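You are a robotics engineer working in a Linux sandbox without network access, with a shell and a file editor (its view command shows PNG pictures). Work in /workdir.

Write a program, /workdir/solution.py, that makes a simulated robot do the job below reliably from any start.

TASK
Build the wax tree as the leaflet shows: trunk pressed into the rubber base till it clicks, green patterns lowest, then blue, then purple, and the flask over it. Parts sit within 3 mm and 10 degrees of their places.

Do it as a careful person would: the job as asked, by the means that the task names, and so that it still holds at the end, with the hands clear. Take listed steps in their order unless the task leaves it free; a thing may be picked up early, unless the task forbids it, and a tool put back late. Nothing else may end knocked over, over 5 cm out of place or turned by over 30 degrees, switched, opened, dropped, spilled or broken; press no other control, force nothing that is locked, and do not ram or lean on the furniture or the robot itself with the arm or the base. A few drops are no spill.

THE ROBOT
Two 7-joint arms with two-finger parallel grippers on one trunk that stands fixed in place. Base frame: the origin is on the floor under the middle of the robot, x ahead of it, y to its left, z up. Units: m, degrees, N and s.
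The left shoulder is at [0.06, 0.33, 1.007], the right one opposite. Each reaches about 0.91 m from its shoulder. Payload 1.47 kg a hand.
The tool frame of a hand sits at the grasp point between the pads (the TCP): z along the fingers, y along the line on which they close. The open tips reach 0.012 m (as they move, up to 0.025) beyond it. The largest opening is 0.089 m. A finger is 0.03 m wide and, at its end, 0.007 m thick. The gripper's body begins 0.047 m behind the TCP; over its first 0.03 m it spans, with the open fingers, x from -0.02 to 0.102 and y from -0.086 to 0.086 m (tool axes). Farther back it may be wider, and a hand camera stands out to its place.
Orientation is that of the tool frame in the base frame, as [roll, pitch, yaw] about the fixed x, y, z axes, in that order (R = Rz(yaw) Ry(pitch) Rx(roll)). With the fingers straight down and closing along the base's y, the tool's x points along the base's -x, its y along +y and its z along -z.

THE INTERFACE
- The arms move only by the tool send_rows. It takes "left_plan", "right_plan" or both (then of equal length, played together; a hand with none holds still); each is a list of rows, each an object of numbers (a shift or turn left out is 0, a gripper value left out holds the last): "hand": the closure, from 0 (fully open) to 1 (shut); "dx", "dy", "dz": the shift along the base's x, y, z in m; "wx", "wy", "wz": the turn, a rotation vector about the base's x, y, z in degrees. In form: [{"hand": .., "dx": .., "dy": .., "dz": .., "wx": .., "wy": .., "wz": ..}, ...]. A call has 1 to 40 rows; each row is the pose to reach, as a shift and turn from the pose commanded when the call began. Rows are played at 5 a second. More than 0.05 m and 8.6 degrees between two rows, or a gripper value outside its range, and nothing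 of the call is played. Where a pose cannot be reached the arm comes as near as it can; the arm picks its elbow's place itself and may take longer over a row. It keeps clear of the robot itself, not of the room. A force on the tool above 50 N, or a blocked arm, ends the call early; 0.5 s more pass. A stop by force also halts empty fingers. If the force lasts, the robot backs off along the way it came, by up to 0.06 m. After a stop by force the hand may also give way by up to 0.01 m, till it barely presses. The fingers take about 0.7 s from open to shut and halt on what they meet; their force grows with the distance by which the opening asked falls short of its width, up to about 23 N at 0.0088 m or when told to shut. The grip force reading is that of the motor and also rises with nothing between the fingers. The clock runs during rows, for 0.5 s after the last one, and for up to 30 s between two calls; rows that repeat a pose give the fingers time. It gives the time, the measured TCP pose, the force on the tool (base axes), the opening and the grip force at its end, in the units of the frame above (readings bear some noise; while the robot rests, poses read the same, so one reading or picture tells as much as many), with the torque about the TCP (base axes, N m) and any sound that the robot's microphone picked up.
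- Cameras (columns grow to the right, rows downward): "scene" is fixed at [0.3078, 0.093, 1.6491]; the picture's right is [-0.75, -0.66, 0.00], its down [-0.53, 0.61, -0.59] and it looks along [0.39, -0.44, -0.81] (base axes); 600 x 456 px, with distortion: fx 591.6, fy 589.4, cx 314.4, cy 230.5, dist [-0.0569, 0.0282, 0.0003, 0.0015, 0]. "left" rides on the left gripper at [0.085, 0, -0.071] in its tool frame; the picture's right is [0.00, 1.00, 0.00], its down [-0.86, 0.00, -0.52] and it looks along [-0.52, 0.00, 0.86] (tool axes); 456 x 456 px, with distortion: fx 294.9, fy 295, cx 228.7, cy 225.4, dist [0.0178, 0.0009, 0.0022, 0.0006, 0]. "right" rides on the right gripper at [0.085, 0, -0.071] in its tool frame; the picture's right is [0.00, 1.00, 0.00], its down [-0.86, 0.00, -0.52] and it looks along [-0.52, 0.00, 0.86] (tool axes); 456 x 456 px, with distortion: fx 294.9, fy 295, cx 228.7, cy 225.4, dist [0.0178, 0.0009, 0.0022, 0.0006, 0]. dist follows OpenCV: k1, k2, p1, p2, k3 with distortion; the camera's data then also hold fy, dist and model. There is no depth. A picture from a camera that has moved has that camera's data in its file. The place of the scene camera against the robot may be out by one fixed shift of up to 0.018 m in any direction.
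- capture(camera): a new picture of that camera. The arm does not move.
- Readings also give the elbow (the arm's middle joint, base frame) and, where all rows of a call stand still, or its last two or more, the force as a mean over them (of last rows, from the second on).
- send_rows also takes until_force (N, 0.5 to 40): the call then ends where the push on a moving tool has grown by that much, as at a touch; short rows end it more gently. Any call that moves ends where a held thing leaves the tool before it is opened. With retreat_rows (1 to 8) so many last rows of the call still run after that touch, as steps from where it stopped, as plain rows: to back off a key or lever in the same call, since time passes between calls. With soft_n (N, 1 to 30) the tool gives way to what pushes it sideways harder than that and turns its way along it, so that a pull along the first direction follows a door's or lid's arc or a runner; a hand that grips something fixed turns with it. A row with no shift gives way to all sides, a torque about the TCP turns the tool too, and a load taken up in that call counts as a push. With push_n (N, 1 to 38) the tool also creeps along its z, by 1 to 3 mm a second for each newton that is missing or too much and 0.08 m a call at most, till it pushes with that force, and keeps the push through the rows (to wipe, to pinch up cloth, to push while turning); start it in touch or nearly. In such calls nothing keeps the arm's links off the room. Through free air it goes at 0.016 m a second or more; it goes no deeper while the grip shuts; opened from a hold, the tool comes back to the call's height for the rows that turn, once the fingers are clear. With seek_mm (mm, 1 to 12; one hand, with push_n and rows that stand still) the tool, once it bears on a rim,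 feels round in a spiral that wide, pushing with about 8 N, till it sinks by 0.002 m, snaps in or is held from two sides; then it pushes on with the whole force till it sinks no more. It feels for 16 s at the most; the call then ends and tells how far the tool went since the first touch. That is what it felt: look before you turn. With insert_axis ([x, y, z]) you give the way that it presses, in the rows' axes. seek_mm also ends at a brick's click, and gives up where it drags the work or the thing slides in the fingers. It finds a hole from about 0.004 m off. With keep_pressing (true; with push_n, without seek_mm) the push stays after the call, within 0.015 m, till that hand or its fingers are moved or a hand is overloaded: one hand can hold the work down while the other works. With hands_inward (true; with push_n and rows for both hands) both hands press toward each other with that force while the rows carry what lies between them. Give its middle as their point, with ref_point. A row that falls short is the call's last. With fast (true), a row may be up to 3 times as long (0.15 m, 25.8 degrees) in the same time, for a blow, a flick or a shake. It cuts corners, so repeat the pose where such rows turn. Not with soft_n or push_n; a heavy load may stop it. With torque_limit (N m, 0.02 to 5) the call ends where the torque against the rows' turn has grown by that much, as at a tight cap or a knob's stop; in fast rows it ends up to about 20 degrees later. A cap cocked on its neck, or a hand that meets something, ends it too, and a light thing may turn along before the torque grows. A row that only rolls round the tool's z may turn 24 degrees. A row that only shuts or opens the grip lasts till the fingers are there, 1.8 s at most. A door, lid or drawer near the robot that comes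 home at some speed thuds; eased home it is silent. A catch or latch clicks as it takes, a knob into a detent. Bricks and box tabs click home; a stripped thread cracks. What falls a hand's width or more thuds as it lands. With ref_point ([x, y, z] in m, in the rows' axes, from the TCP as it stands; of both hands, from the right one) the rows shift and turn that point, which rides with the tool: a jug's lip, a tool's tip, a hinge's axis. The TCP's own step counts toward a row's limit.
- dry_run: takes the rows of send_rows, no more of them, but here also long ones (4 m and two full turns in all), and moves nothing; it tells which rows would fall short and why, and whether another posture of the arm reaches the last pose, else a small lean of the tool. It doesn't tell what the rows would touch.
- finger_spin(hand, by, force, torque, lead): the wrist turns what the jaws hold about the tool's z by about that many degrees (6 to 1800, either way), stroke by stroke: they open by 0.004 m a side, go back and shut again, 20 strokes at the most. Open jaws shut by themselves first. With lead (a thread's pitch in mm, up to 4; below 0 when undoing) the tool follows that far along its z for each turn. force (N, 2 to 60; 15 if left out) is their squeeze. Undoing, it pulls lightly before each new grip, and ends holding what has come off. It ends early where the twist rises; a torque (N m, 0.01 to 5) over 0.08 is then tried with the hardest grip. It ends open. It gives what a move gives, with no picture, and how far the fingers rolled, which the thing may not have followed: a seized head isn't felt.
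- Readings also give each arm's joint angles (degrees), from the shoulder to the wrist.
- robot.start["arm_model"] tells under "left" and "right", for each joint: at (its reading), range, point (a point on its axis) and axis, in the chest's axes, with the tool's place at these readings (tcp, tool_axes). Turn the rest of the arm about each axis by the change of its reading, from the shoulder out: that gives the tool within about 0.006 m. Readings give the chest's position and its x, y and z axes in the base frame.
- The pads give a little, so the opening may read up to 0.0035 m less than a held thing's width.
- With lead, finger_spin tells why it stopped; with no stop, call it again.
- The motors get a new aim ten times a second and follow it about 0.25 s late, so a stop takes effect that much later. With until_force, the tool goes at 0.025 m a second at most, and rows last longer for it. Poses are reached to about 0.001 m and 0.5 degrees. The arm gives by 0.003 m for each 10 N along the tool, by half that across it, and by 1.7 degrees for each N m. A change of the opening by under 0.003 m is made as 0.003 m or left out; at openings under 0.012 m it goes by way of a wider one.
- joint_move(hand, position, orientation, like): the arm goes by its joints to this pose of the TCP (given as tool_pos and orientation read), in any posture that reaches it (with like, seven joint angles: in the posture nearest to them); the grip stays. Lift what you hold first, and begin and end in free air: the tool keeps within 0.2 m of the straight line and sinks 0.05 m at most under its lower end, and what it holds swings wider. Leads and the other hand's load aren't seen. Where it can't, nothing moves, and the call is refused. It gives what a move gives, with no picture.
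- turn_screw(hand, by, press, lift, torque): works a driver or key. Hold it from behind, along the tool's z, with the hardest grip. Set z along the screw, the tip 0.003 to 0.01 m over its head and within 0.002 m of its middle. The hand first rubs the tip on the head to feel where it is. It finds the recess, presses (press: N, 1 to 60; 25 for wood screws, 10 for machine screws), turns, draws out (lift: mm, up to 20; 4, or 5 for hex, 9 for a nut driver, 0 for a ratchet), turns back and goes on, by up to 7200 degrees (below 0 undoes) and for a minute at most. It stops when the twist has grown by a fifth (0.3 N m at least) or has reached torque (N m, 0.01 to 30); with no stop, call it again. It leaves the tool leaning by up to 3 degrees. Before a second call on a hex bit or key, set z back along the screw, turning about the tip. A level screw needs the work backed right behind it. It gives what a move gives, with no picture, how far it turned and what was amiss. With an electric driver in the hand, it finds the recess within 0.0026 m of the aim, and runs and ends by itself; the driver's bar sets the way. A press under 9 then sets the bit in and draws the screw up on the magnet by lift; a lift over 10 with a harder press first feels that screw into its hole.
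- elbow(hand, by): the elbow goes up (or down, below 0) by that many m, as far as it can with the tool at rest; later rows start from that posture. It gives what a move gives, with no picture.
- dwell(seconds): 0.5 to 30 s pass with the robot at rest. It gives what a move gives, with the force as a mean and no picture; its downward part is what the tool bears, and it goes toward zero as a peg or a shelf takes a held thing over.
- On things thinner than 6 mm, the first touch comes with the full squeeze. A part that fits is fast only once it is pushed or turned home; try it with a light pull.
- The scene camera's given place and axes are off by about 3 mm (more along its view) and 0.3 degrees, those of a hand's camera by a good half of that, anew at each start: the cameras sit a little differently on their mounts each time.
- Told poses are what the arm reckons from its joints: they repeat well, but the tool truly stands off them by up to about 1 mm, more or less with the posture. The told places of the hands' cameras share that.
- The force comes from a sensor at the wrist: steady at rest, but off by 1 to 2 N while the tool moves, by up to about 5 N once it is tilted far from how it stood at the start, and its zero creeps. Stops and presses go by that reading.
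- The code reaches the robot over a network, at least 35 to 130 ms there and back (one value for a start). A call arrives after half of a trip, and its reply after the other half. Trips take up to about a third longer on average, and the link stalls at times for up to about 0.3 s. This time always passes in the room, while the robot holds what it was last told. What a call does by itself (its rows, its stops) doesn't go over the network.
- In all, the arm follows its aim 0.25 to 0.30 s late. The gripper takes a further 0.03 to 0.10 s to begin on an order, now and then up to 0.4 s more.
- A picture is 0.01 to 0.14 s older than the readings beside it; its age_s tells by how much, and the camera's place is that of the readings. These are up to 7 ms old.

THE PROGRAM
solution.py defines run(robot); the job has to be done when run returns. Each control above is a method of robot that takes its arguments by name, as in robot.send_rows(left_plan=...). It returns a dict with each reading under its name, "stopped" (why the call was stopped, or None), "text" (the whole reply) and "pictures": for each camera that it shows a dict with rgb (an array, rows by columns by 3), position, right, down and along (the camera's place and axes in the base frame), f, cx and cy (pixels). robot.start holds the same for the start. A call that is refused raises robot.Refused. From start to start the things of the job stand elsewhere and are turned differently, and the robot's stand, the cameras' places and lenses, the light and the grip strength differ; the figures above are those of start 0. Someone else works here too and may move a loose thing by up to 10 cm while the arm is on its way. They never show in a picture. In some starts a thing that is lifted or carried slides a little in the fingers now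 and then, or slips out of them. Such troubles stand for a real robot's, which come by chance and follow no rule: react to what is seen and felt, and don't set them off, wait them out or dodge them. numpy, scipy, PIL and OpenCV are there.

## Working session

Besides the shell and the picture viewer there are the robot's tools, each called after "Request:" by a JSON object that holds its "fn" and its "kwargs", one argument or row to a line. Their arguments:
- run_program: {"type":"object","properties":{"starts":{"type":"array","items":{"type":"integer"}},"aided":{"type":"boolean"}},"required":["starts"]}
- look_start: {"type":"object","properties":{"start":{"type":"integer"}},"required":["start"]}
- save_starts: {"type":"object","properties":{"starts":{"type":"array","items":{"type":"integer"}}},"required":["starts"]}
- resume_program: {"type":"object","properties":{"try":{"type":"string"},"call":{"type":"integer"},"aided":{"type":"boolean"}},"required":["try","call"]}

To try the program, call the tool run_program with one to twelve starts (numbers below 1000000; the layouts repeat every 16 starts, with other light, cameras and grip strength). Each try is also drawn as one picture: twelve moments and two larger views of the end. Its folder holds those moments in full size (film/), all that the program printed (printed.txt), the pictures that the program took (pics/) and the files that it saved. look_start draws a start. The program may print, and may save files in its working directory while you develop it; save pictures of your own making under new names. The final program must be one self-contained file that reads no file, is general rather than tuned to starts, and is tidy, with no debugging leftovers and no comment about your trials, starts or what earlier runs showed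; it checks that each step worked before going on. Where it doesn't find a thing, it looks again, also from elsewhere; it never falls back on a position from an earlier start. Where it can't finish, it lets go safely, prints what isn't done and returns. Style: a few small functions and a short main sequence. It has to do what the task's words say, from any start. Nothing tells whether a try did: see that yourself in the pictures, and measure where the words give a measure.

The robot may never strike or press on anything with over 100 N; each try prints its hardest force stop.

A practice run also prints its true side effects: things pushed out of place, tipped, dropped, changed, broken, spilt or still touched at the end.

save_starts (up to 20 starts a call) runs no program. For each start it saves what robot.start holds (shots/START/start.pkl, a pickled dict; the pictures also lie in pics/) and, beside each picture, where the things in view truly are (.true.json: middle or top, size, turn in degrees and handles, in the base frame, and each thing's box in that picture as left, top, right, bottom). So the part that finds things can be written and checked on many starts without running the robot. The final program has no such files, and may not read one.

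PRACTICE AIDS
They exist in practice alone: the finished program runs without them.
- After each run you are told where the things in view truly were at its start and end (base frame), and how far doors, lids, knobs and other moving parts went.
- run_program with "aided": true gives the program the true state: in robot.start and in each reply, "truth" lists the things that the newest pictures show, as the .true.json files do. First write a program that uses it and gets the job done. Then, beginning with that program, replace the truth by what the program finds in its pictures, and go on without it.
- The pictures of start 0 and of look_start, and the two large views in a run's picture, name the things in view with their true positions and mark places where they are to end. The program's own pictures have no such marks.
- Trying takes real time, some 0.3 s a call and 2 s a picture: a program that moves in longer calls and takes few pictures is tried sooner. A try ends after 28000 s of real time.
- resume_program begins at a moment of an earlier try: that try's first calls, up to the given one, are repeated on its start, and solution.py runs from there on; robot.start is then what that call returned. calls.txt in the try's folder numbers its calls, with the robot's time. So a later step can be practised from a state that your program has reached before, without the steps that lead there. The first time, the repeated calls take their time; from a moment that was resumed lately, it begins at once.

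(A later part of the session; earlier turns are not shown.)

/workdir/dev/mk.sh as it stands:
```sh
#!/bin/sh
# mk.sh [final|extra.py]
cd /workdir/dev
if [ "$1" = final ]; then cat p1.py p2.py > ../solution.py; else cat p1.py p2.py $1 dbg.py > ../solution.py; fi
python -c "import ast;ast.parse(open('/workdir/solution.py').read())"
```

```bash
cd /workdir/dev; sed -n 1,380p p2.py
```

```text
# ---------------------------------------------------------------- the arm

SHOULDER = np.array([0.06, -0.33, 1.007])
CLEARANCE, SURVEY_HEIGHT = 0.185, 0.38
SHUT, WIDE = 0.002, 0.0895
# Boxes round a finger, its link and the hand's body: spans along the tool's axes, y counted from the pad.
HAND = np.array([[(-15, 15), (0, 12), (-20, 24)], [(-14, 14), (0, 35), (-50, -10)],
                 [(-22, 112), (-45, 60), (-300, -42)], [(-42, 0), (-45, 35), (-300, -75)]]) * MM


class Setback(Exception):
    """A step did not work out."""


def rows_for(way, spin, step):
    count = int(np.clip(np.ceil(max(norm(way) / step, norm(spin) / 8)), 1, 38))
    return [dict(zip(("dx", "dy", "dz", "wx", "wy", "wz"), (np.r_[way, spin] * min(i / count, 1)).tolist()))
            for i in range(1, count + 2)]


def stretch(point):
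    return norm((point - SHOULDER)[..., :2], axis=-1)


def swivel(direction, point):
    """The angle between a direction and the one in which the arm reaches out to a point."""
    return wrap(bearing(direction) - bearing(point - SHOULDER))


def spare_reach(tool):
    """By how much the arm could stretch beyond a pose of the tool."""
    wrist = apply(tool, UP * -0.247) - SHOULDER
    return 0.643 - np.hypot(wrist @ tool[:3, 2], norm(np.cross(wrist, tool[:3, 2])) - 0.076)


def spare_room(tool, opening, obstacles):
    """How far the hand stays from the nearest of some points."""
    points = apply(inv(tool), obstacles)[:, None]
    points[..., 1] = abs(points[..., 1]) - opening / 2
    return np.maximum(HAND[..., 0] - points, points - HAND[..., 1]).max(2).min()


def alike(pose, other):
    return norm(place(pose) - place(other)) < 0.008 and norm(turn_of(pose @ inv(other))) < 8


class Arm:
    """The right arm and its camera; `aim` is the pose last commanded and `tool` the one last measured."""

    def __init__(self, robot):
        self.robot = robot
        self.note(robot.start)
        self.aim = self.tool
        self.mount = inv(self.tool) @ camera_pose(robot.start["pictures"]["right"])
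        self.taken_at, self.misses = None, []

    def note(self, reply):
        self.tool = shift(*reply["right_tool_pos"])
        self.tool[:3, :3] = Rotation.from_euler("xyz", reply["right_orientation"], degrees=True).as_matrix()
        self.opening, self.force = reply["right_gripper_width"], np.array(reply["right_force"])
        self.holding = self.opening > SHUT and reply["right_grasp_force"] > 0.3
        self.squeeze, self.heard = reply["right_grasp_force"], reply.get("heard") or ""
        return bool(reply["stopped"])

    def look(self, masked=True):
        """Takes a picture, as a rule with the fingers left out of it."""
        view = View(self.robot.capture(camera="right")["pictures"]["right"], self.tool @ self.mount)
        return view.hide([apply(self.tool, solid) for solid in finger_solids(self.opening) if masked], 0)

    def grip(self, opening):
        if abs(opening - self.opening) > 0.002:
            self.note(self.robot.send_rows(right_plan=[{"hand": max(1 - opening / WIDE, 0)}] * 3))

    def pinch(self):
        """Closes across a ring a little farther each time till it is just held, as a firm grip would crush it."""
        for opening in np.arange(22, 19, -0.2) * MM:
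            self.grip(0.027)
            self.grip(opening)
            if self.squeeze > 1.4:
                return

    def move(self, goal, step=0.04, **stop):
        """Goes straight to a pose, never turning the wrist through its stop; tells whether it was halted."""
        swing = bearing(goal[:, 0]) - bearing(self.aim[:, 0])
        start, way, held = self.aim, place(goal) - place(self.aim), self.holding
        if abs(swing) > 150:
            halfway = shift(*(place(start) + way / 2)) @ turn(z=swing / 2) @ shift(*-place(start)) @ start
            return self.move(halfway, step, **stop) or self.move(goal, step, **stop)
        halted = self.note(self.robot.send_rows(right_plan=rows_for(way, turn_of(goal @ inv(start)), step), **stop))
        fell_short = norm(place(self.tool) - place(goal)) > 0.002 + norm(self.force) * 0.0004
        self.aim = self.tool if halted or fell_short else goal
        if held and not self.holding and self.taken_at is not None:
            raise Setback("a part slipped out of the fingers")
        if halted and not stop:
            raise Setback("the arm was stopped on its way")
        if halted:
            self.aim = shift(*way * ((place(self.tool) - place(start)) @ way / (way @ way))) @ start
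        return halted

    def rise(self, height=CLEARANCE):
        if self.aim[2, 3] < TABLE + height - 0.002:
            self.move(at_height(self.aim, height))

    def fly(self, goal, height=CLEARANCE):
        """Goes to a pose, or to over it if it lies under the height at which nothing stands."""
        self.rise(height)
        self.move(at_height(goal, max(goal[2, 3] - TABLE, height)))

    def lower(self, goal):
        if self.aim[2, 3] > goal[2, 3] + 0.002 and self.move(goal, until_force=6):
            raise Setback("the hand met something on its way down")

    def peer(self, spot, height=CLEARANCE):
        """Looks straight down on a spot."""
        self.fly(tool_at((spot[0] - 0.03, spot[1], TABLE + height), 0, 25), min(height, CLEARANCE))
        self.grip(WIDE)
        return self.look()

    def survey(self, x, y):
        """Looks down on the table from high up, in a relaxed posture."""
        self.rise(SURVEY_HEIGHT - 0.12)
        self.grip(WIDE)
        goal = tool_at((x, y, TABLE + SURVEY_HEIGHT), 0, 35)
        angles = Rotation.from_matrix(goal[:3, :3]).as_euler("xyz", degrees=True)
        halted = self.note(self.robot.joint_move(hand="right", position=place(goal).tolist(),
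                                                 orientation=angles.tolist(), like=[0, 0, 0, 100, 0, 45, 0]))
        self.aim = self.tool if halted else goal
        return self.look()

    def choose(self, choices, poses_for, opening, obstacles):
        """The first choice whose pose of the hand has reach and room and hasn't missed; later poses count less."""
        def spare(tool):
            twist = (150 - 100 * max(tool[2, 0], 0) - abs(swivel(tool[:, 0], place(tool)))) * MM
            least = min(spare_reach(shift(z=0.03) @ tool), twist, spare_room(tool, opening, obstacles), 0.003)
            return least - 0.005 * sum(alike(tool, miss) for miss in self.misses)

        merits = [sum(spare(tool) / 20 ** i for i, tool in enumerate(poses_for(choice))) for choice in choices]
        if max(merits) < -0.012:
            raise Setback("the hand has no room")
        return choices[np.argmax(merits)]


# ---------------------------------------------------------------- finding

# How a thing is looked for: the tone that shows it from afar, at what height on it and between which radii,
# on which side of the table first, and how far from the shoulder at most, which leaves out the leaflet's drawings.
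Mark = namedtuple("Mark", "tone height inner outer side reach")
FALLS = ([turn(z=yaw) @ turn(y=90) @ turn(z=roll) for yaw in range(0, 360, 30) for roll in (0, 90)]
         + [turn(z=yaw) @ turn(y=flip) for yaw in range(0, 180, 45) for flip in (0, 180)])


class Part:
    """A thing of the job: its model, the height of its foot over the table as it stands, and its pose if known."""

    def __init__(self, name, model, foot, mark, slack, hidden=()):
        self.name, self.model, self.foot, self.mark, self.slack, self.hidden = name, model, foot, mark, slack, hidden
        self.pose = self.in_hand = None
        self.views = []

    def sightings(self, arm):
        tone, height, inner, outer, side, reach = self.mark
        for x, y in product((0.62, 0.54), sorted((-0.2, -0.4, -0.6), key=lambda y: abs(y - side))):
            view = arm.survey(x, y).hide(self.hidden)
            spots = view.spots(tone, self.foot + height, inner, outer)
            for spot in np.roll(spots[stretch(spots) < reach][:5], -len(arm.misses), 0):
                yield view, spot

    def find(self, arm):
        """Finds the part standing upright."""
        for view, spot in self.sightings(arm):
            guesses = [shift(*spot + UP * self.foot) @ turn(z=yaw) for yaw in range(0, 180, 22)]
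            pose, score = best_fit([view], self.model, guesses, [8, 8, 0, 0, 0, 30], reaches=(6, 4, 2, 2))
            if score > 0.65:
                self.pose = pose
                return
        raise Setback(f"no standing {self.name} can be found")

    def examine(self, arm):
        """Finds the part however it stands or lies, from close pictures on several sides."""
        for _, spot in self.sightings(arm):
            top = arm.peer(spot, 0.16).hide(self.hidden)
            cells = np.vstack([spot, GRID[top.plan(top.tone(self.mark.tone), 0.02) > 0.5]])
            for _ in range(4):
                spot = cells[norm(cells - spot, axis=1) < 0.6 * self.mark.height].mean(0)
            views = [top] + [arm.peer(spot[:2] + aside, 0.16).hide(self.hidden)
                             for aside in ((-0.02, 0.13), (-0.13, 0), (-0.02, -0.13))]
            guesses = [shift(*spot + UP * 0.02) @ fall @ shift(z=-self.mark.height) for fall in FALLS]
            pose, score = best_fit(views, self.model, guesses, [8, 8, 8, 15, 15, 15], pivot=self.mark.height)
            if score > 0.5:
                self.pose, self.views = pose, views
                return
        raise Setback(f"no {self.name} can be found")

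    def track(self, view):
        """Follows the part in a new picture."""
        guess = upright(self.pose) if tilt(self.pose) < 5 else self.pose
        self.pose, score = fit(self.views + [view], self.model, guess, self.slack, pivot=self.mark.height)
        if score < 0.42:
            self.pose = None
            raise Setback(f"the {self.name} is no longer where it was")


def table_top(view):
    """The middle of the widest patch of bare table within easy reach, and low points on all that stands there."""
    colours = np.log(view.plan(view.rgb, 0.016) + 5)
    colours -= np.nanmedian(colours, (0, 1))
    oddness = norm(colours - 0.8 * colours.mean(2, keepdims=True), axis=2)
    room = cv2.distanceTransform((oddness < 0.16).astype(np.uint8), cv2.DIST_L2, 5) * (stretch(GRID) < 0.6)
    return GRID[room == room.max()][0], GRID[::2, ::2][oddness[::2, ::2] > 0.16] + UP * 0.009


def standing_patterns(view):
    """Points on the patterns that a picture shows in their block."""
    height = BLOCK_FLOOR + RING_HEIGHT
    cells = GRID[sum(view.plan(view.tone(colour), height) for colour in TIERS) > 0.8]
    return [cells + UP * (height + rise) for rise in (-0.006, 0.012)]


def solids_of(model, pose):
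    return [apply(pose, solid) for shape in model for solid in shape.solids]


def crown(tree, tier, empty):
    """The solids of the trunk and of the patterns on it while some sockets of a tier are empty."""
    filled = [socket(level, k) for level in range(tier + 1) for k in range(4) if level < tier or k not in empty]
    return sum((solids_of(PATTERN[TIERS[tier]], tree.pose @ seat) for seat in filled), solids_of(TRUNK, tree.pose))


def surroundings(tree, part, *more):
    return np.vstack([*solids_of(BASE, tree.pose), *part.hidden, *more])


# ---------------------------------------------------------------- handling

# How a held part goes into its seat: the height from which it is aimed, the height at which it enters,
# the force that counts as a touch, how far it may lie off in the hand, and the height at which it is held.
Joint = namedtuple("Joint", "standoff depth force slack pivot")
PEG = Joint(0.035, PEG_DEPTH, 4, [2, 2, 3, 3, 3, 4], TRUNK_HEIGHT - 0.006)
SOCKET = Joint(0.030, STEM_DEPTH, 2, [3, 0.7, 0.3, 1.5, 2.5, 1], RING_HEIGHT)
BLOCK = Joint(0.030, STEM_DEPTH, 2, [1.5, 1.5, 0.3, 4, 4, 5], RING_HEIGHT)
SKIRT = Joint(0.130, BASE_RIM - BASE_FLOOR, 4, [3, 3, 2, 2, 2, 0], FLASK_HEIGHT)
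NUDGES = np.array([(0, 0), (0, 0), (0, 1), (0, -1), (1, 0), (-1, 0), (1.4, 1.4), (-1.4, -1.4), (1.4, -1.4),
                   (-1.4, 1.4)]) * MM
# Ways to take a fallen part: the hand's turn from where its foot points, its lean, and its offset along the pads.
APPROACHES = [(side + skew, lean, np.sign(lean) * 0.009)
              for skew in (0, 25, -25) for lean in (0, 25, -30, 50) for side in (0, 180)]


def take(arm, part, grip_for, opening, back=UP * 0.03, lift=1.0, leeway=0.006, gently=False):
    """Grips a part, coming from `back` of the grip and at most `leeway` short, and lifts it by a share of that way."""
    arm.misses.append(grip_for(part.pose))
    arm.fly(shift(*back) @ grip_for(part.pose))
    arm.grip(opening)
    arm.lower(shift(*back) @ grip_for(part.pose))
    part.track(arm.look())
    goal = grip_for(part.pose)
    arm.move(shift(*back * 0.8) @ goal)
    if arm.move(goal, 0.002, until_force=4):
        arm.move(shift(z=MM) @ arm.aim)
    arrived = norm(place(arm.tool) - place(goal)) < leeway
    if arrived and gently:
        arm.pinch()
    elif arrived:
        arm.grip(0)
    if not (arrived and arm.holding):
        arm.move(shift(*back) @ goal, 0.01)
        raise Setback(f"the fingers didn't get the {part.name}")
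    arm.misses.pop()
    part.in_hand, arm.taken_at = inv(arm.tool) @ part.pose, arm.aim
    arm.move(shift(*back * lift) @ arm.aim, 0.004)


def let_go(arm, way=UP):
    arm.grip(arm.opening + 0.008)
    arm.taken_at = None
    arm.move(shift(*way * 0.035) @ arm.aim, 0.007)


def set_down(arm, goal):
    arm.fly(goal, goal[2, 3] - TABLE + 0.14)
    if not arm.move(shift(z=0.02) @ goal, until_force=6):
        arm.move(shift(z=-0.003) @ goal, MM, until_force=3)
    let_go(arm)


def held_pose(arm, view, part, joint):
    guesses = [arm.tool @ shift(z=0.02) @ turn(y=slide) @ shift(z=-0.02) @ part.in_hand for slide in (0, -12, 12)]
    results = [fit([view], part.model, guess, joint.slack, (20, 14, 10, 6, 3, 2), joint.pivot) for guess in guesses]
    top_score = max(score for _, score in results)
    if top_score < 0.45:
        raise Setback(f"the {part.name} sits badly in the fingers")
    return next(pose for pose, score in results if score > top_score - 0.08)


def insert(arm, part, joint, host, seat=np.eye(4)):
    """Brings the held part over its seat, a pose in the host's frame, and pushes it in along its axis.

    Where it lands on the seat's rim, the height of that touch tells how far from the camera it really is.
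    """
    def tool_for(height, nudge=(0, 0)):
        return host.pose @ seat @ shift(*nudge, height) @ inv(held)

    held, farther = part.in_hand, 0.0
    arm.fly(tool_for(joint.standoff), 0.14 + norm(place(held)))
    if joint is not BLOCK:
        host.track(arm.look())
    arm.lower(tool_for(joint.standoff))
    for nudge in NUDGES:
        view = arm.look(masked=joint is not BLOCK)
        pose = held_pose(arm, view, part, joint)
        host.track(view)
        sight = place(pose) - place(view.camera)
        held = inv(arm.tool) @ shift(*sight * farther) @ pose
        arm.move(tool_for(joint.standoff - 0.005, nudge))
        touched = (arm.move(tool_for(joint.depth + 0.005, nudge), 0.005, until_force=joint.force + 1)
                   or arm.move(tool_for(-0.005, nudge), 0.0005, until_force=joint.force))
        height = (inv(host.pose @ seat) @ arm.tool @ held)[2, 3]
        if touched and height < joint.depth * 0.55:
            return
        farther += np.clip(joint.depth - 0.0005 - height, -0.003, 0.003) / (sight @ pose[:3, 2])
        arm.move(tool_for(joint.standoff, nudge), 0.008)
    raise Setback(f"the {part.name} won't go in")


def side_grip(height, approach, pose):
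    """A grip on a fallen part at a height along its axis."""
    side, lean, offset = approach
    foot = bearing(-pose[:, 2]) if tilt(pose) < 150 else wrap(bearing(pose[:, 0]), 180, 180)
    return tool_at(apply(pose, UP * height), foot + side, lean) @ shift(offset, 0, -0.021)


def drag_clear(arm, part, obstacles):
    """Slides a hemmed-in part into the open under the lightly pressed tips of the shut fingers."""
    middle = apply(part.pose, UP * part.mark.height)
    walls = (obstacles - middle)[obstacles[:, 2] > middle[2] - 0.005, :2]
    way = max(lathe((30, 0)), key=lambda way: sum(norm(walls - way[:2] / n, axis=1).min() * n for n in (1, 2, 4)))
    tips = middle + way / 8 + UP * 0.008
    tools = [tool_at(tips, yaw, lean) @ shift(np.sign(lean) * 0.015, 0, -0.025)
             for lean in (0, 20, -20) for yaw in sorted(range(-135, 136, 15), key=abs)]
    tool = arm.choose(tools, lambda tool: [tool, shift(*way) @ tool], 0, obstacles)
    arm.fly(tool)
    arm.grip(0)
    arm.lower(shift(z=0.008) @ tool)
    arm.move(shift(z=-0.011) @ tool, 0.0005, until_force=1.5)
    arm.move(shift(*way - UP * MM) @ arm.aim, 0.002, until_force=6)
    arm.rise()


def lay_out(arm, part, spot, next_grip, obstacles):
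    """Lays the held part on a spot of the table, turned so that there is room for the next grip."""
    lean = min(range(-32, 63, 2), key=lambda lean: abs(tilt(tool_at(spot, 0, lean) @ part.in_hand) - 86))
    middle = apply(tool_at(UP, 0, lean) @ part.in_hand, UP * part.mark.height)
    tools = [shift(*spot) @ turn(z=yaw) @ tool_at((*-middle[:2], 0.024), 0, lean)
             for yaw in sorted(range(-150, 151, 15), key=abs)]
    set_down(arm, arm.choose(tools, lambda tool: [tool, next_grip(tool @ part.in_hand)], 0.04, obstacles))


def stand_up(arm, tree, part, joint, host, seats, best, gently=False):
    """Stands a fallen part in one of the host's seats or, if the `best` approach is barred, lays it out for that."""
    def placing(seat):
        return seat @ shift(z=0.005) @ inv(part.in_hand)

    body, grip_for = solids_of(part.model, part.pose), partial(side_grip, joint.pivot)
    overview = arm.survey(0.54, -0.3).hide([*part.hidden, *body])
    spot, clutter = table_top(overview)
    obstacles = surroundings(tree, part, clutter, *standing_patterns(overview))
    nearby = surroundings(tree, part, clutter, *standing_patterns(part.views.pop(0).hide(body)))
    in_base = norm(apply(inv(tree.pose) @ part.pose, UP * part.mark.height)[:2]) < 0.05
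    if not in_base and all(spare_room(grip_for(approach, part.pose), 0.031, nearby) < 0 for approach in APPROACHES):
        drag_clear(arm, part, nearby)
        raise Setback(f"the {part.name} was hemmed in")
    approach = arm.choose([best] + APPROACHES, lambda approach: [grip_for(approach, part.pose)], 0.031, nearby)
    take(arm, part, partial(grip_for, approach), 0.031, UP * 0.05, leeway=0.005 if gently else 0.011, gently=gently)
    seats = [seat for seat in seats if approach == best and abs(placing(seat)[2, 1]) < 0.17 < -placing(seat)[2, 2]]
    if not seats:
        return lay_out(arm, part, spot, partial(grip_for, best), obstacles)
    seats.sort(key=lambda seat: abs(swivel(placing(seat)[:, 0], place(seat))))
    host.pose = arm.choose(seats, lambda seat: [placing(seat)], arm.opening + 0.008, obstacles)
```

```bash
cd /workdir/dev; sed -n 381,800p p2.py; cat dbg.py
```

```text
    insert(arm, part, joint, host)
    let_go(arm)


# ---------------------------------------------------------------- the job

# Each step does one piece of work and tells whether its goal is reached; `wary` is set once something went wrong.

def calibrate(arm, tree, wary):
    """Corrects the camera's mount by where the open fingers show in its picture."""
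    view = arm.survey(0.74, -0.45 if wary else -0.3)
    view.clear[:] = 1
    fingers, score = fit([view], FINGERS, arm.tool, [2, 2, 2, 0, 0, 0], (16, 10, 6, 3, 2))
    if score < 0.7:
        raise Setback("the fingers can't be made out")
    arm.mount = inv(fingers) @ arm.tool @ arm.mount
    return True


def top_grip(pose, period=90, yaw=0):
    return tool_at(apply(pose, UP * (TRUNK_HEIGHT + 0.012)), wrap(bearing(pose[:, 0]), period, yaw))


def peg_seats(arm, tree):
    """The four ways in which the trunk fits the base's square hole; none if the hole is covered."""
    close = tool_at(place(tree.pose) + UP * 0.088, 0)
    arm.fly(close)
    arm.lower(close)
    view = arm.look()
    tree.track(view)
    guesses = [tree.pose @ turn(z=yaw) for yaw in (0, 30, 60)]
    pose, score = best_fit([view], PEG_HOLE, guesses, [0.5, 0.5, 0, 0, 0, 90], reaches=(3, 3, 2, 2, 2))
    return [pose @ turn(z=90 * k) for k in range(4) if score > 0.7]


def press_home(arm):
    for _ in range(25):
        if "snap" in arm.heard or arm.force[2] > 40:
            break
        arm.move(shift(z=-0.0015) @ arm.aim)
    clicked = "snap" in arm.heard
    arm.move(at_height(arm.aim, arm.tool[2, 3] - TABLE))
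    let_go(arm)
    if not clicked:
        raise Setback("the trunk didn't click")


def set_trunk(arm, tree, wary):
    trunk = Part("trunk", TRUNK, HOLDER_FLOOR, Mark("red", 0.058, 4, 28, -0.6, 0.79), [5, 5, 2, 2, 2, 8])
    tree.find(arm)
    (trunk.examine if wary else trunk.find)(arm)
    entered = tilt(trunk.pose) < 20 and norm(place(trunk.pose) - place(tree.pose)) < 0.012
    seats = [] if entered else peg_seats(arm, tree)
    base = Part("base", BASE + PEG_HOLE, PEG_FLOOR, tree.mark, [5, 5, 3, 0, 0, 1])
    if tilt(trunk.pose) > 20:
        return stand_up(arm, tree, trunk, PEG, base, seats, (0, 62, 0.005))
    if not entered and not seats:
        raise Setback("the base's hole can't be made out")
    take(arm, trunk, top_grip, 0.035, lift=not entered)
    if not entered:
        base.pose = max(seats, key=lambda seat: seat[:3, 0] @ trunk.pose[:3, 0])
        insert(arm, trunk, PEG, base)
    pose = at_height(upright(arm.tool @ trunk.in_hand), PEG_FLOOR)
    press_home(arm)
    tree.pose, tree.model = pose, TRUNK + BASE
    return True


def empty_sockets(arm, tree, tier):
    if tree.pose is None:
        tree.find(arm)
    view = arm.peer(place(tree.pose))
    tree.track(view)
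    rings = np.array([apply(tree.pose @ socket(tier, k), [(x * MM, 0, 0.029) for x in range(-6, 7)]) for k in range(4)])
    return list(np.flatnonzero(sample(view.tone(TIERS[tier]), view.project(rings)).mean(1) < 0.4))


def turn_tree(arm, tree, angle, k=0, period=90):
    """Turns the tree by its trunk, gripped across the top tier's socket k, and keeps it within easy reach."""
    take(arm, tree, lambda pose: top_grip(pose @ turn(z=45 + 90 * k), period, -angle / 2), 0.025, lift=0.13)
    spot = SHOULDER + (place(arm.aim) - SHOULDER) * min(1, 0.655 / stretch(place(arm.aim)))
    arm.move(tool_at((*spot[:2], arm.aim[2, 3]), bearing(arm.aim[:, 0]) + angle))
    arm.move(shift(z=-0.008) @ arm.aim, MM, until_force=3)
    tree.pose = upright(arm.tool @ tree.in_hand)
    let_go(arm)


def present_socket(arm, tree, tier, empty):
    """Chooses an empty socket, and turns the tree if the hand can't get at it.

    Top-tier patterns crowd the trunk's grip, so the last turn comes after the first of them and serves the rest.
    """
    yaws = {k: swivel(-(tree.pose @ socket(tier, k))[:, 2], place(tree.pose)) for k in empty}
    first = min(empty, key=lambda k: ((k - 1) % 4 in empty, abs(wrap(yaws[k] + 70))))
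    if tier < 2:
        handy = [k for k in empty if -85 < yaws[k] < 30]
        if handy:
            return handy[0]
        turn_tree(arm, tree, wrap(-68 - yaws[first]))
    elif len(empty) == 4:
        return max((k for k in empty if abs(yaws[k]) < 91), key=lambda k: abs(yaws[k]))
    elif len(empty) == 3 and abs(yaws[first] + 90) > 6:
        turn_tree(arm, tree, wrap(-90 - yaws[first]), first - 1, 180)
    return first


def take_pattern(arm, tree, pattern):
    """Takes a standing pattern by its faces, which turns it square to the fingers."""
    def grip_for(pose, side, lean):
        yaw = wrap(bearing(pose[:, 0]), 180, side)
        return tool_at(apply(pose, UP * RING_HEIGHT), yaw, lean) @ shift(-0.003, 0, -0.021)

    pattern.pose, pattern.views = upright(pattern.pose), []
    if abs(pattern.pose[2, 3] - TABLE - BLOCK_FLOOR) < 0.0035:
        pattern.pose = at_height(pattern.pose, BLOCK_FLOOR)
    pattern.model, pattern.slack = PLANTED[pattern.mark.tone], [5, 5, 0, 1, 1, 10]
    side = wrap(bearing(pattern.pose[:, 0]), 180, 70)
    grips = list(product((side, wrap(side + 180)), (-10, 0, -20)))
    side, lean = arm.choose(grips, lambda grip: [grip_for(pattern.pose, *grip)], 0.06, surroundings(tree, pattern))
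    take(arm, pattern, lambda pose: grip_for(pose, side, lean), 0.025)
    middle = apply(pattern.in_hand, UP * RING_HEIGHT) * [1, 0, 1]
    pattern.in_hand = shift(*middle) @ turn(y=180 - lean) @ shift(z=-RING_HEIGHT)
    pattern.model = PATTERN[pattern.mark.tone]


def replant(arm, tree, pattern, emptied):
    """Stands a fallen pattern in one of the block's holes that were emptied and still show as empty."""
    hole = Part("hole", STEM_HOLE, BLOCK_FLOOR, pattern.mark, [3, 3, 0, 0, 0, 0])
    seats = []
    if emptied:
        view = arm.peer(emptied[-1], 0.16).hide(solids_of(pattern.model, pattern.pose), 0)
        for spot in view.spots("black", BLOCK_FLOOR + STEM_DEPTH, 0, 5) + UP * BLOCK_FLOOR:
            pose, score = fit([view], STEM_HOLE, shift(*spot), hole.slack, (4, 3, 2))
            if score > 0.85 and norm(emptied - spot, axis=1).min() < 0.03:
                seats += [pose @ turn(z=yaw) for yaw in range(0, 360, 10)]
    best = (180, max(77 - tilt(pattern.pose), -32), 0)
    stand_up(arm, tree, pattern, BLOCK, hole, seats, best, gently=abs(pattern.pose[2, 1]) > 0.6)


def add_pattern(tier, emptied, arm, tree, wary):
    empty, colour = empty_sockets(arm, tree, tier), TIERS[tier]
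    if not empty:
        return True
    seat = socket(tier, present_socket(arm, tree, tier, empty))
    pattern = Part(f"{colour} pattern", (PATTERN if wary else PLANTED)[colour], BLOCK_FLOOR,
                   Mark(colour, RING_HEIGHT, 2, 17, -0.2, 0.79), [2, 2, 2, 5, 5, 5], crown(tree, tier, empty))
    (pattern.examine if wary else pattern.find)(arm)
    if tilt(pattern.pose) > 25:
        return replant(arm, tree, pattern, emptied)
    take_pattern(arm, tree, pattern)
    emptied.append(place(pattern.pose))
    insert(arm, pattern, SOCKET, tree, seat)
    let_go(arm, -arm.aim[:3, 2])


def rim_grip(pose):
    yaw = bearing(place(pose) - SHOULDER) - 10
    return tool_at(place(pose) + apply(turn(z=yaw), (0, 0.049, FLASK_HEIGHT - 0.017)), yaw, 40) @ shift(z=-0.014)


def set_flask(arm, tree, wary):
    if tree.pose is None:
        tree.find(arm)
    tree.pose, tree.slack = at_height(tree.pose, PEG_FLOOR), [3, 3, 0, 0, 0, 0]
    flask = Part("flask", FLASK_RIM, 0, Mark("steel", FLASK_HEIGHT, 45, 54, -0.6, 0.95), [5, 5, 2, 0, 0, 0],
                 solids_of(BASE, tree.pose))
    flask.find(arm)
    take(arm, flask, rim_grip, 0.04, UP * 0.06, 0.4)
    flask.model = FLASK
    # The inner finger comes down between two patterns of the top tier.
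    yaw = wrap(bearing(tree.pose[:, 0]), 90, -35) + bearing(flask.pose[:, 0]) - bearing(arm.tool[:, 0])
    seat = shift(z=BASE_FLOOR - PEG_FLOOR) @ turn(z=yaw - bearing(tree.pose[:, 0]))
    insert(arm, flask, SKIRT, tree, seat)
    let_go(arm)
    pose, score = fit([arm.peer(place(tree.pose), 0.22)], FLASK_RIM, tree.pose @ seat, [5, 5, 5, 0, 0, 0])
    if score < 0.7 or norm(place(pose) - place(tree.pose @ seat)) > 0.005:
        raise Setback("the flask doesn't sit in the base")
    return True


def persist(step, arm, tree):
    """Repeats a step till its goal is reached; after a setback, what the hand holds goes back where it came from."""
    setbacks = 0
    for _ in range(30):
        try:
            if step(arm, tree, setbacks > 0):
                return True
        except (Setback, arm.robot.Refused) as setback:
            print(f"Setback: {setback}")
            with suppress(Setback):
                if arm.taken_at is not None and arm.opening > SHUT:
                    set_down(arm, arm.taken_at)
            with suppress(Setback):
                arm.taken_at = None
                arm.rise()
            setbacks += 1
            if setbacks == 12:
                break
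    return False


def run(robot):
    aside = np.subtract((0.36, 0.36, 1.1), robot.start["left_tool_pos"])
    robot.send_rows(left_plan=rows_for(aside, np.zeros(3), 0.04))
    arm, emptied = Arm(robot), []
    tree = Part("base", BASE, PEG_FLOOR, Mark("black", 0.008, 53, 63, -0.4, 0.85), [4, 4, 2, 0.4, 0.4, 6])
    steps = [("calibrating the camera", calibrate), ("pressing in the trunk", set_trunk),
             *[(f"setting the {colour} patterns", partial(add_pattern, tier, emptied))
               for tier, colour in enumerate(TIERS)],
             ("putting the flask over the tree", set_flask)]
    for done, (_, step) in enumerate(steps):
        if not persist(step, arm, tree):
            print("Not done:", ", ".join(name for name, _ in steps[done:]))
            return
    print("The wax tree is built.")


# ================= debug tail (development builds only)
import pickle, time, traceback, sys
np.set_printoptions(precision=2, suppress=True, linewidth=200)
_LOG = []; _V = []; _N = [0]
def six(T): return np.r_[place(T) * 1000, turn_of(T)]
def log(*a): _LOG.append(f'c{_N[0]} ' + ' '.join(' '.join(str(x).split()) for x in a))
class _R:
    def __init__(s, r): s.r = r; s.start = r.start; s.Refused = r.Refused; s.last = None
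    def __getattr__(s, n):
        def f(**k):
            _N[0] += 1; r = s.last = getattr(s.r, n)(**k); st = r.get('stopped') or ''
            if (st and 'as was asked' not in st) or r.get('heard'): log('  !', n, st[:120], r.get('heard'))
            return r
        return f
_look = Arm.look
def look(s, **k):
    v = _look(s, **k); r = s.robot.last; v.id = len(_V)
    _V.append(dict(picture=r['pictures']['right'], tool=s.tool, aim=s.aim, mount=s.mount, opening=s.opening, truth=r.get('truth'), fits=[], call=_N[0]))
    _V[-1]['picture'] = dict(_V[-1]['picture'], rgb=cv2.imencode('.png', _V[-1]['picture']['rgb'])[1])
    return v
Arm.look = look
_move = Arm.move
def move(s, goal, *a, **k):
    fr = sys._getframe(1); h = None
    try: h = _move(s, goal, *a, **k)
    finally:
        log('  mv', fr.f_code.co_name, (place(goal) * 1000).round(1), 'yaw', round(bearing(goal[:, 0])), 'lean', round(np.degrees(np.arcsin(goal[2, 0]))), k.get('until_force', ''), 'HALT' if h else '', 'off', ((place(s.tool) - place(goal)) * 1000).round(1), 'f', s.force, 'w', s.opening, s.squeeze, np.round(s.robot.last['right_joint angles']).astype(int))
    if fr.f_code.co_name == 'insert' and k and (h or a[0] < .002):
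        L = fr.f_locals; log('PUSH', L['part'].name.split()[0], L['host'].name, 'nudge', L['nudge'] * 1000, 'felt', six(inv(L['host'].pose @ L['seat']) @ s.tool @ L['held'])[:3].round(1), 'farther %.3f' % L['farther'], 'hand', six(inv(L['part'].in_hand) @ L['held']).round(1))
    return h
Arm.move = move
_fit = fit
def fit(views, model, guess, slack, *a, **k):
    pose, q = _fit(views, model, guess, slack, *a, **k)
    if not _Q: _note(views, model, guess, pose, q)
    return pose, q
_Q = []
def _note(views, model, guess, pose, q):
    for view in views: _V[view.id]['fits'].append(([tuple(m) for m in model], guess, pose, q))
    log('fit', sys._getframe(2).f_code.co_name, 'v' + ','.join(str(v.id) for v in views), '+'.join(m.tone for m in model), 'q %.2f' % q, 'at', (place(pose) * 1000).round(1), 'yaw %.1f head %.0f tilt %.1f ax %.2f' % (bearing(pose[:, 0]), bearing(pose[:, 2]), tilt(pose), abs(pose[2, 1])), 'd', six(inv(guess) @ pose).round(1))
_best = best_fit
def best_fit(views, model, guesses, slack, **k):
    _Q.append(1); guesses = list(guesses); pose, q = _best(views, model, guesses, slack, **k); _Q.pop()
    _note(views, model, guesses[0], pose, q)
    return pose, q
_choose = Arm.choose
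def choose(s, choices, hand_for, o, obstacles):
    b = _choose(s, choices, hand_for, o, obstacles); t = hand_for(b)[0]
    log('CHOOSE', sys._getframe(1).f_code.co_name, 'yaw %.0f lean %.0f open %.0f reach %.0f room %.1f misses %d' % (bearing(t[:, 0]), np.degrees(np.arcsin(t[2, 0])), o * 1000, spare_reach(shift(z=.03) @ t) * 1000, spare_room(t, o, obstacles) * 1000, len(s.misses)), np.round(b[:2]) if len(b) < 4 else '')
    return b
Arm.choose = choose
_print = print
def print(*a):
    log('PRINT', *a)
    if not str(a[0]).startswith('Setback'): _print(f'c{_N[0]}', *a)
_run = run
def run(robot):
    t0 = time.time()
    try: _run(_R(robot))
    except Exception as e: log('EXC', traceback.format_exc()); print('EXC', repr(e))
    print('pics', len(_V), 'setbacks', sum('Setback' in l for l in _LOG), 'real s', round(time.time() - t0))
    open('log.txt', 'w').write('\n'.join(_LOG) + '\n')
    for i in range(0, len(_V), 10): pickle.dump(_V[i:i + 10], open(f'views{i // 10:02d}.pkl', 'wb'))
```

```bash
cd /workdir/dev; ./mk.sh; cp p2.py p2_v3.py; cp p1.py p1_v3.py; df -h /workdir | tail -1; nproc
```

```text
/dev/vda        252G  4.6G   77G   6% /
2
```

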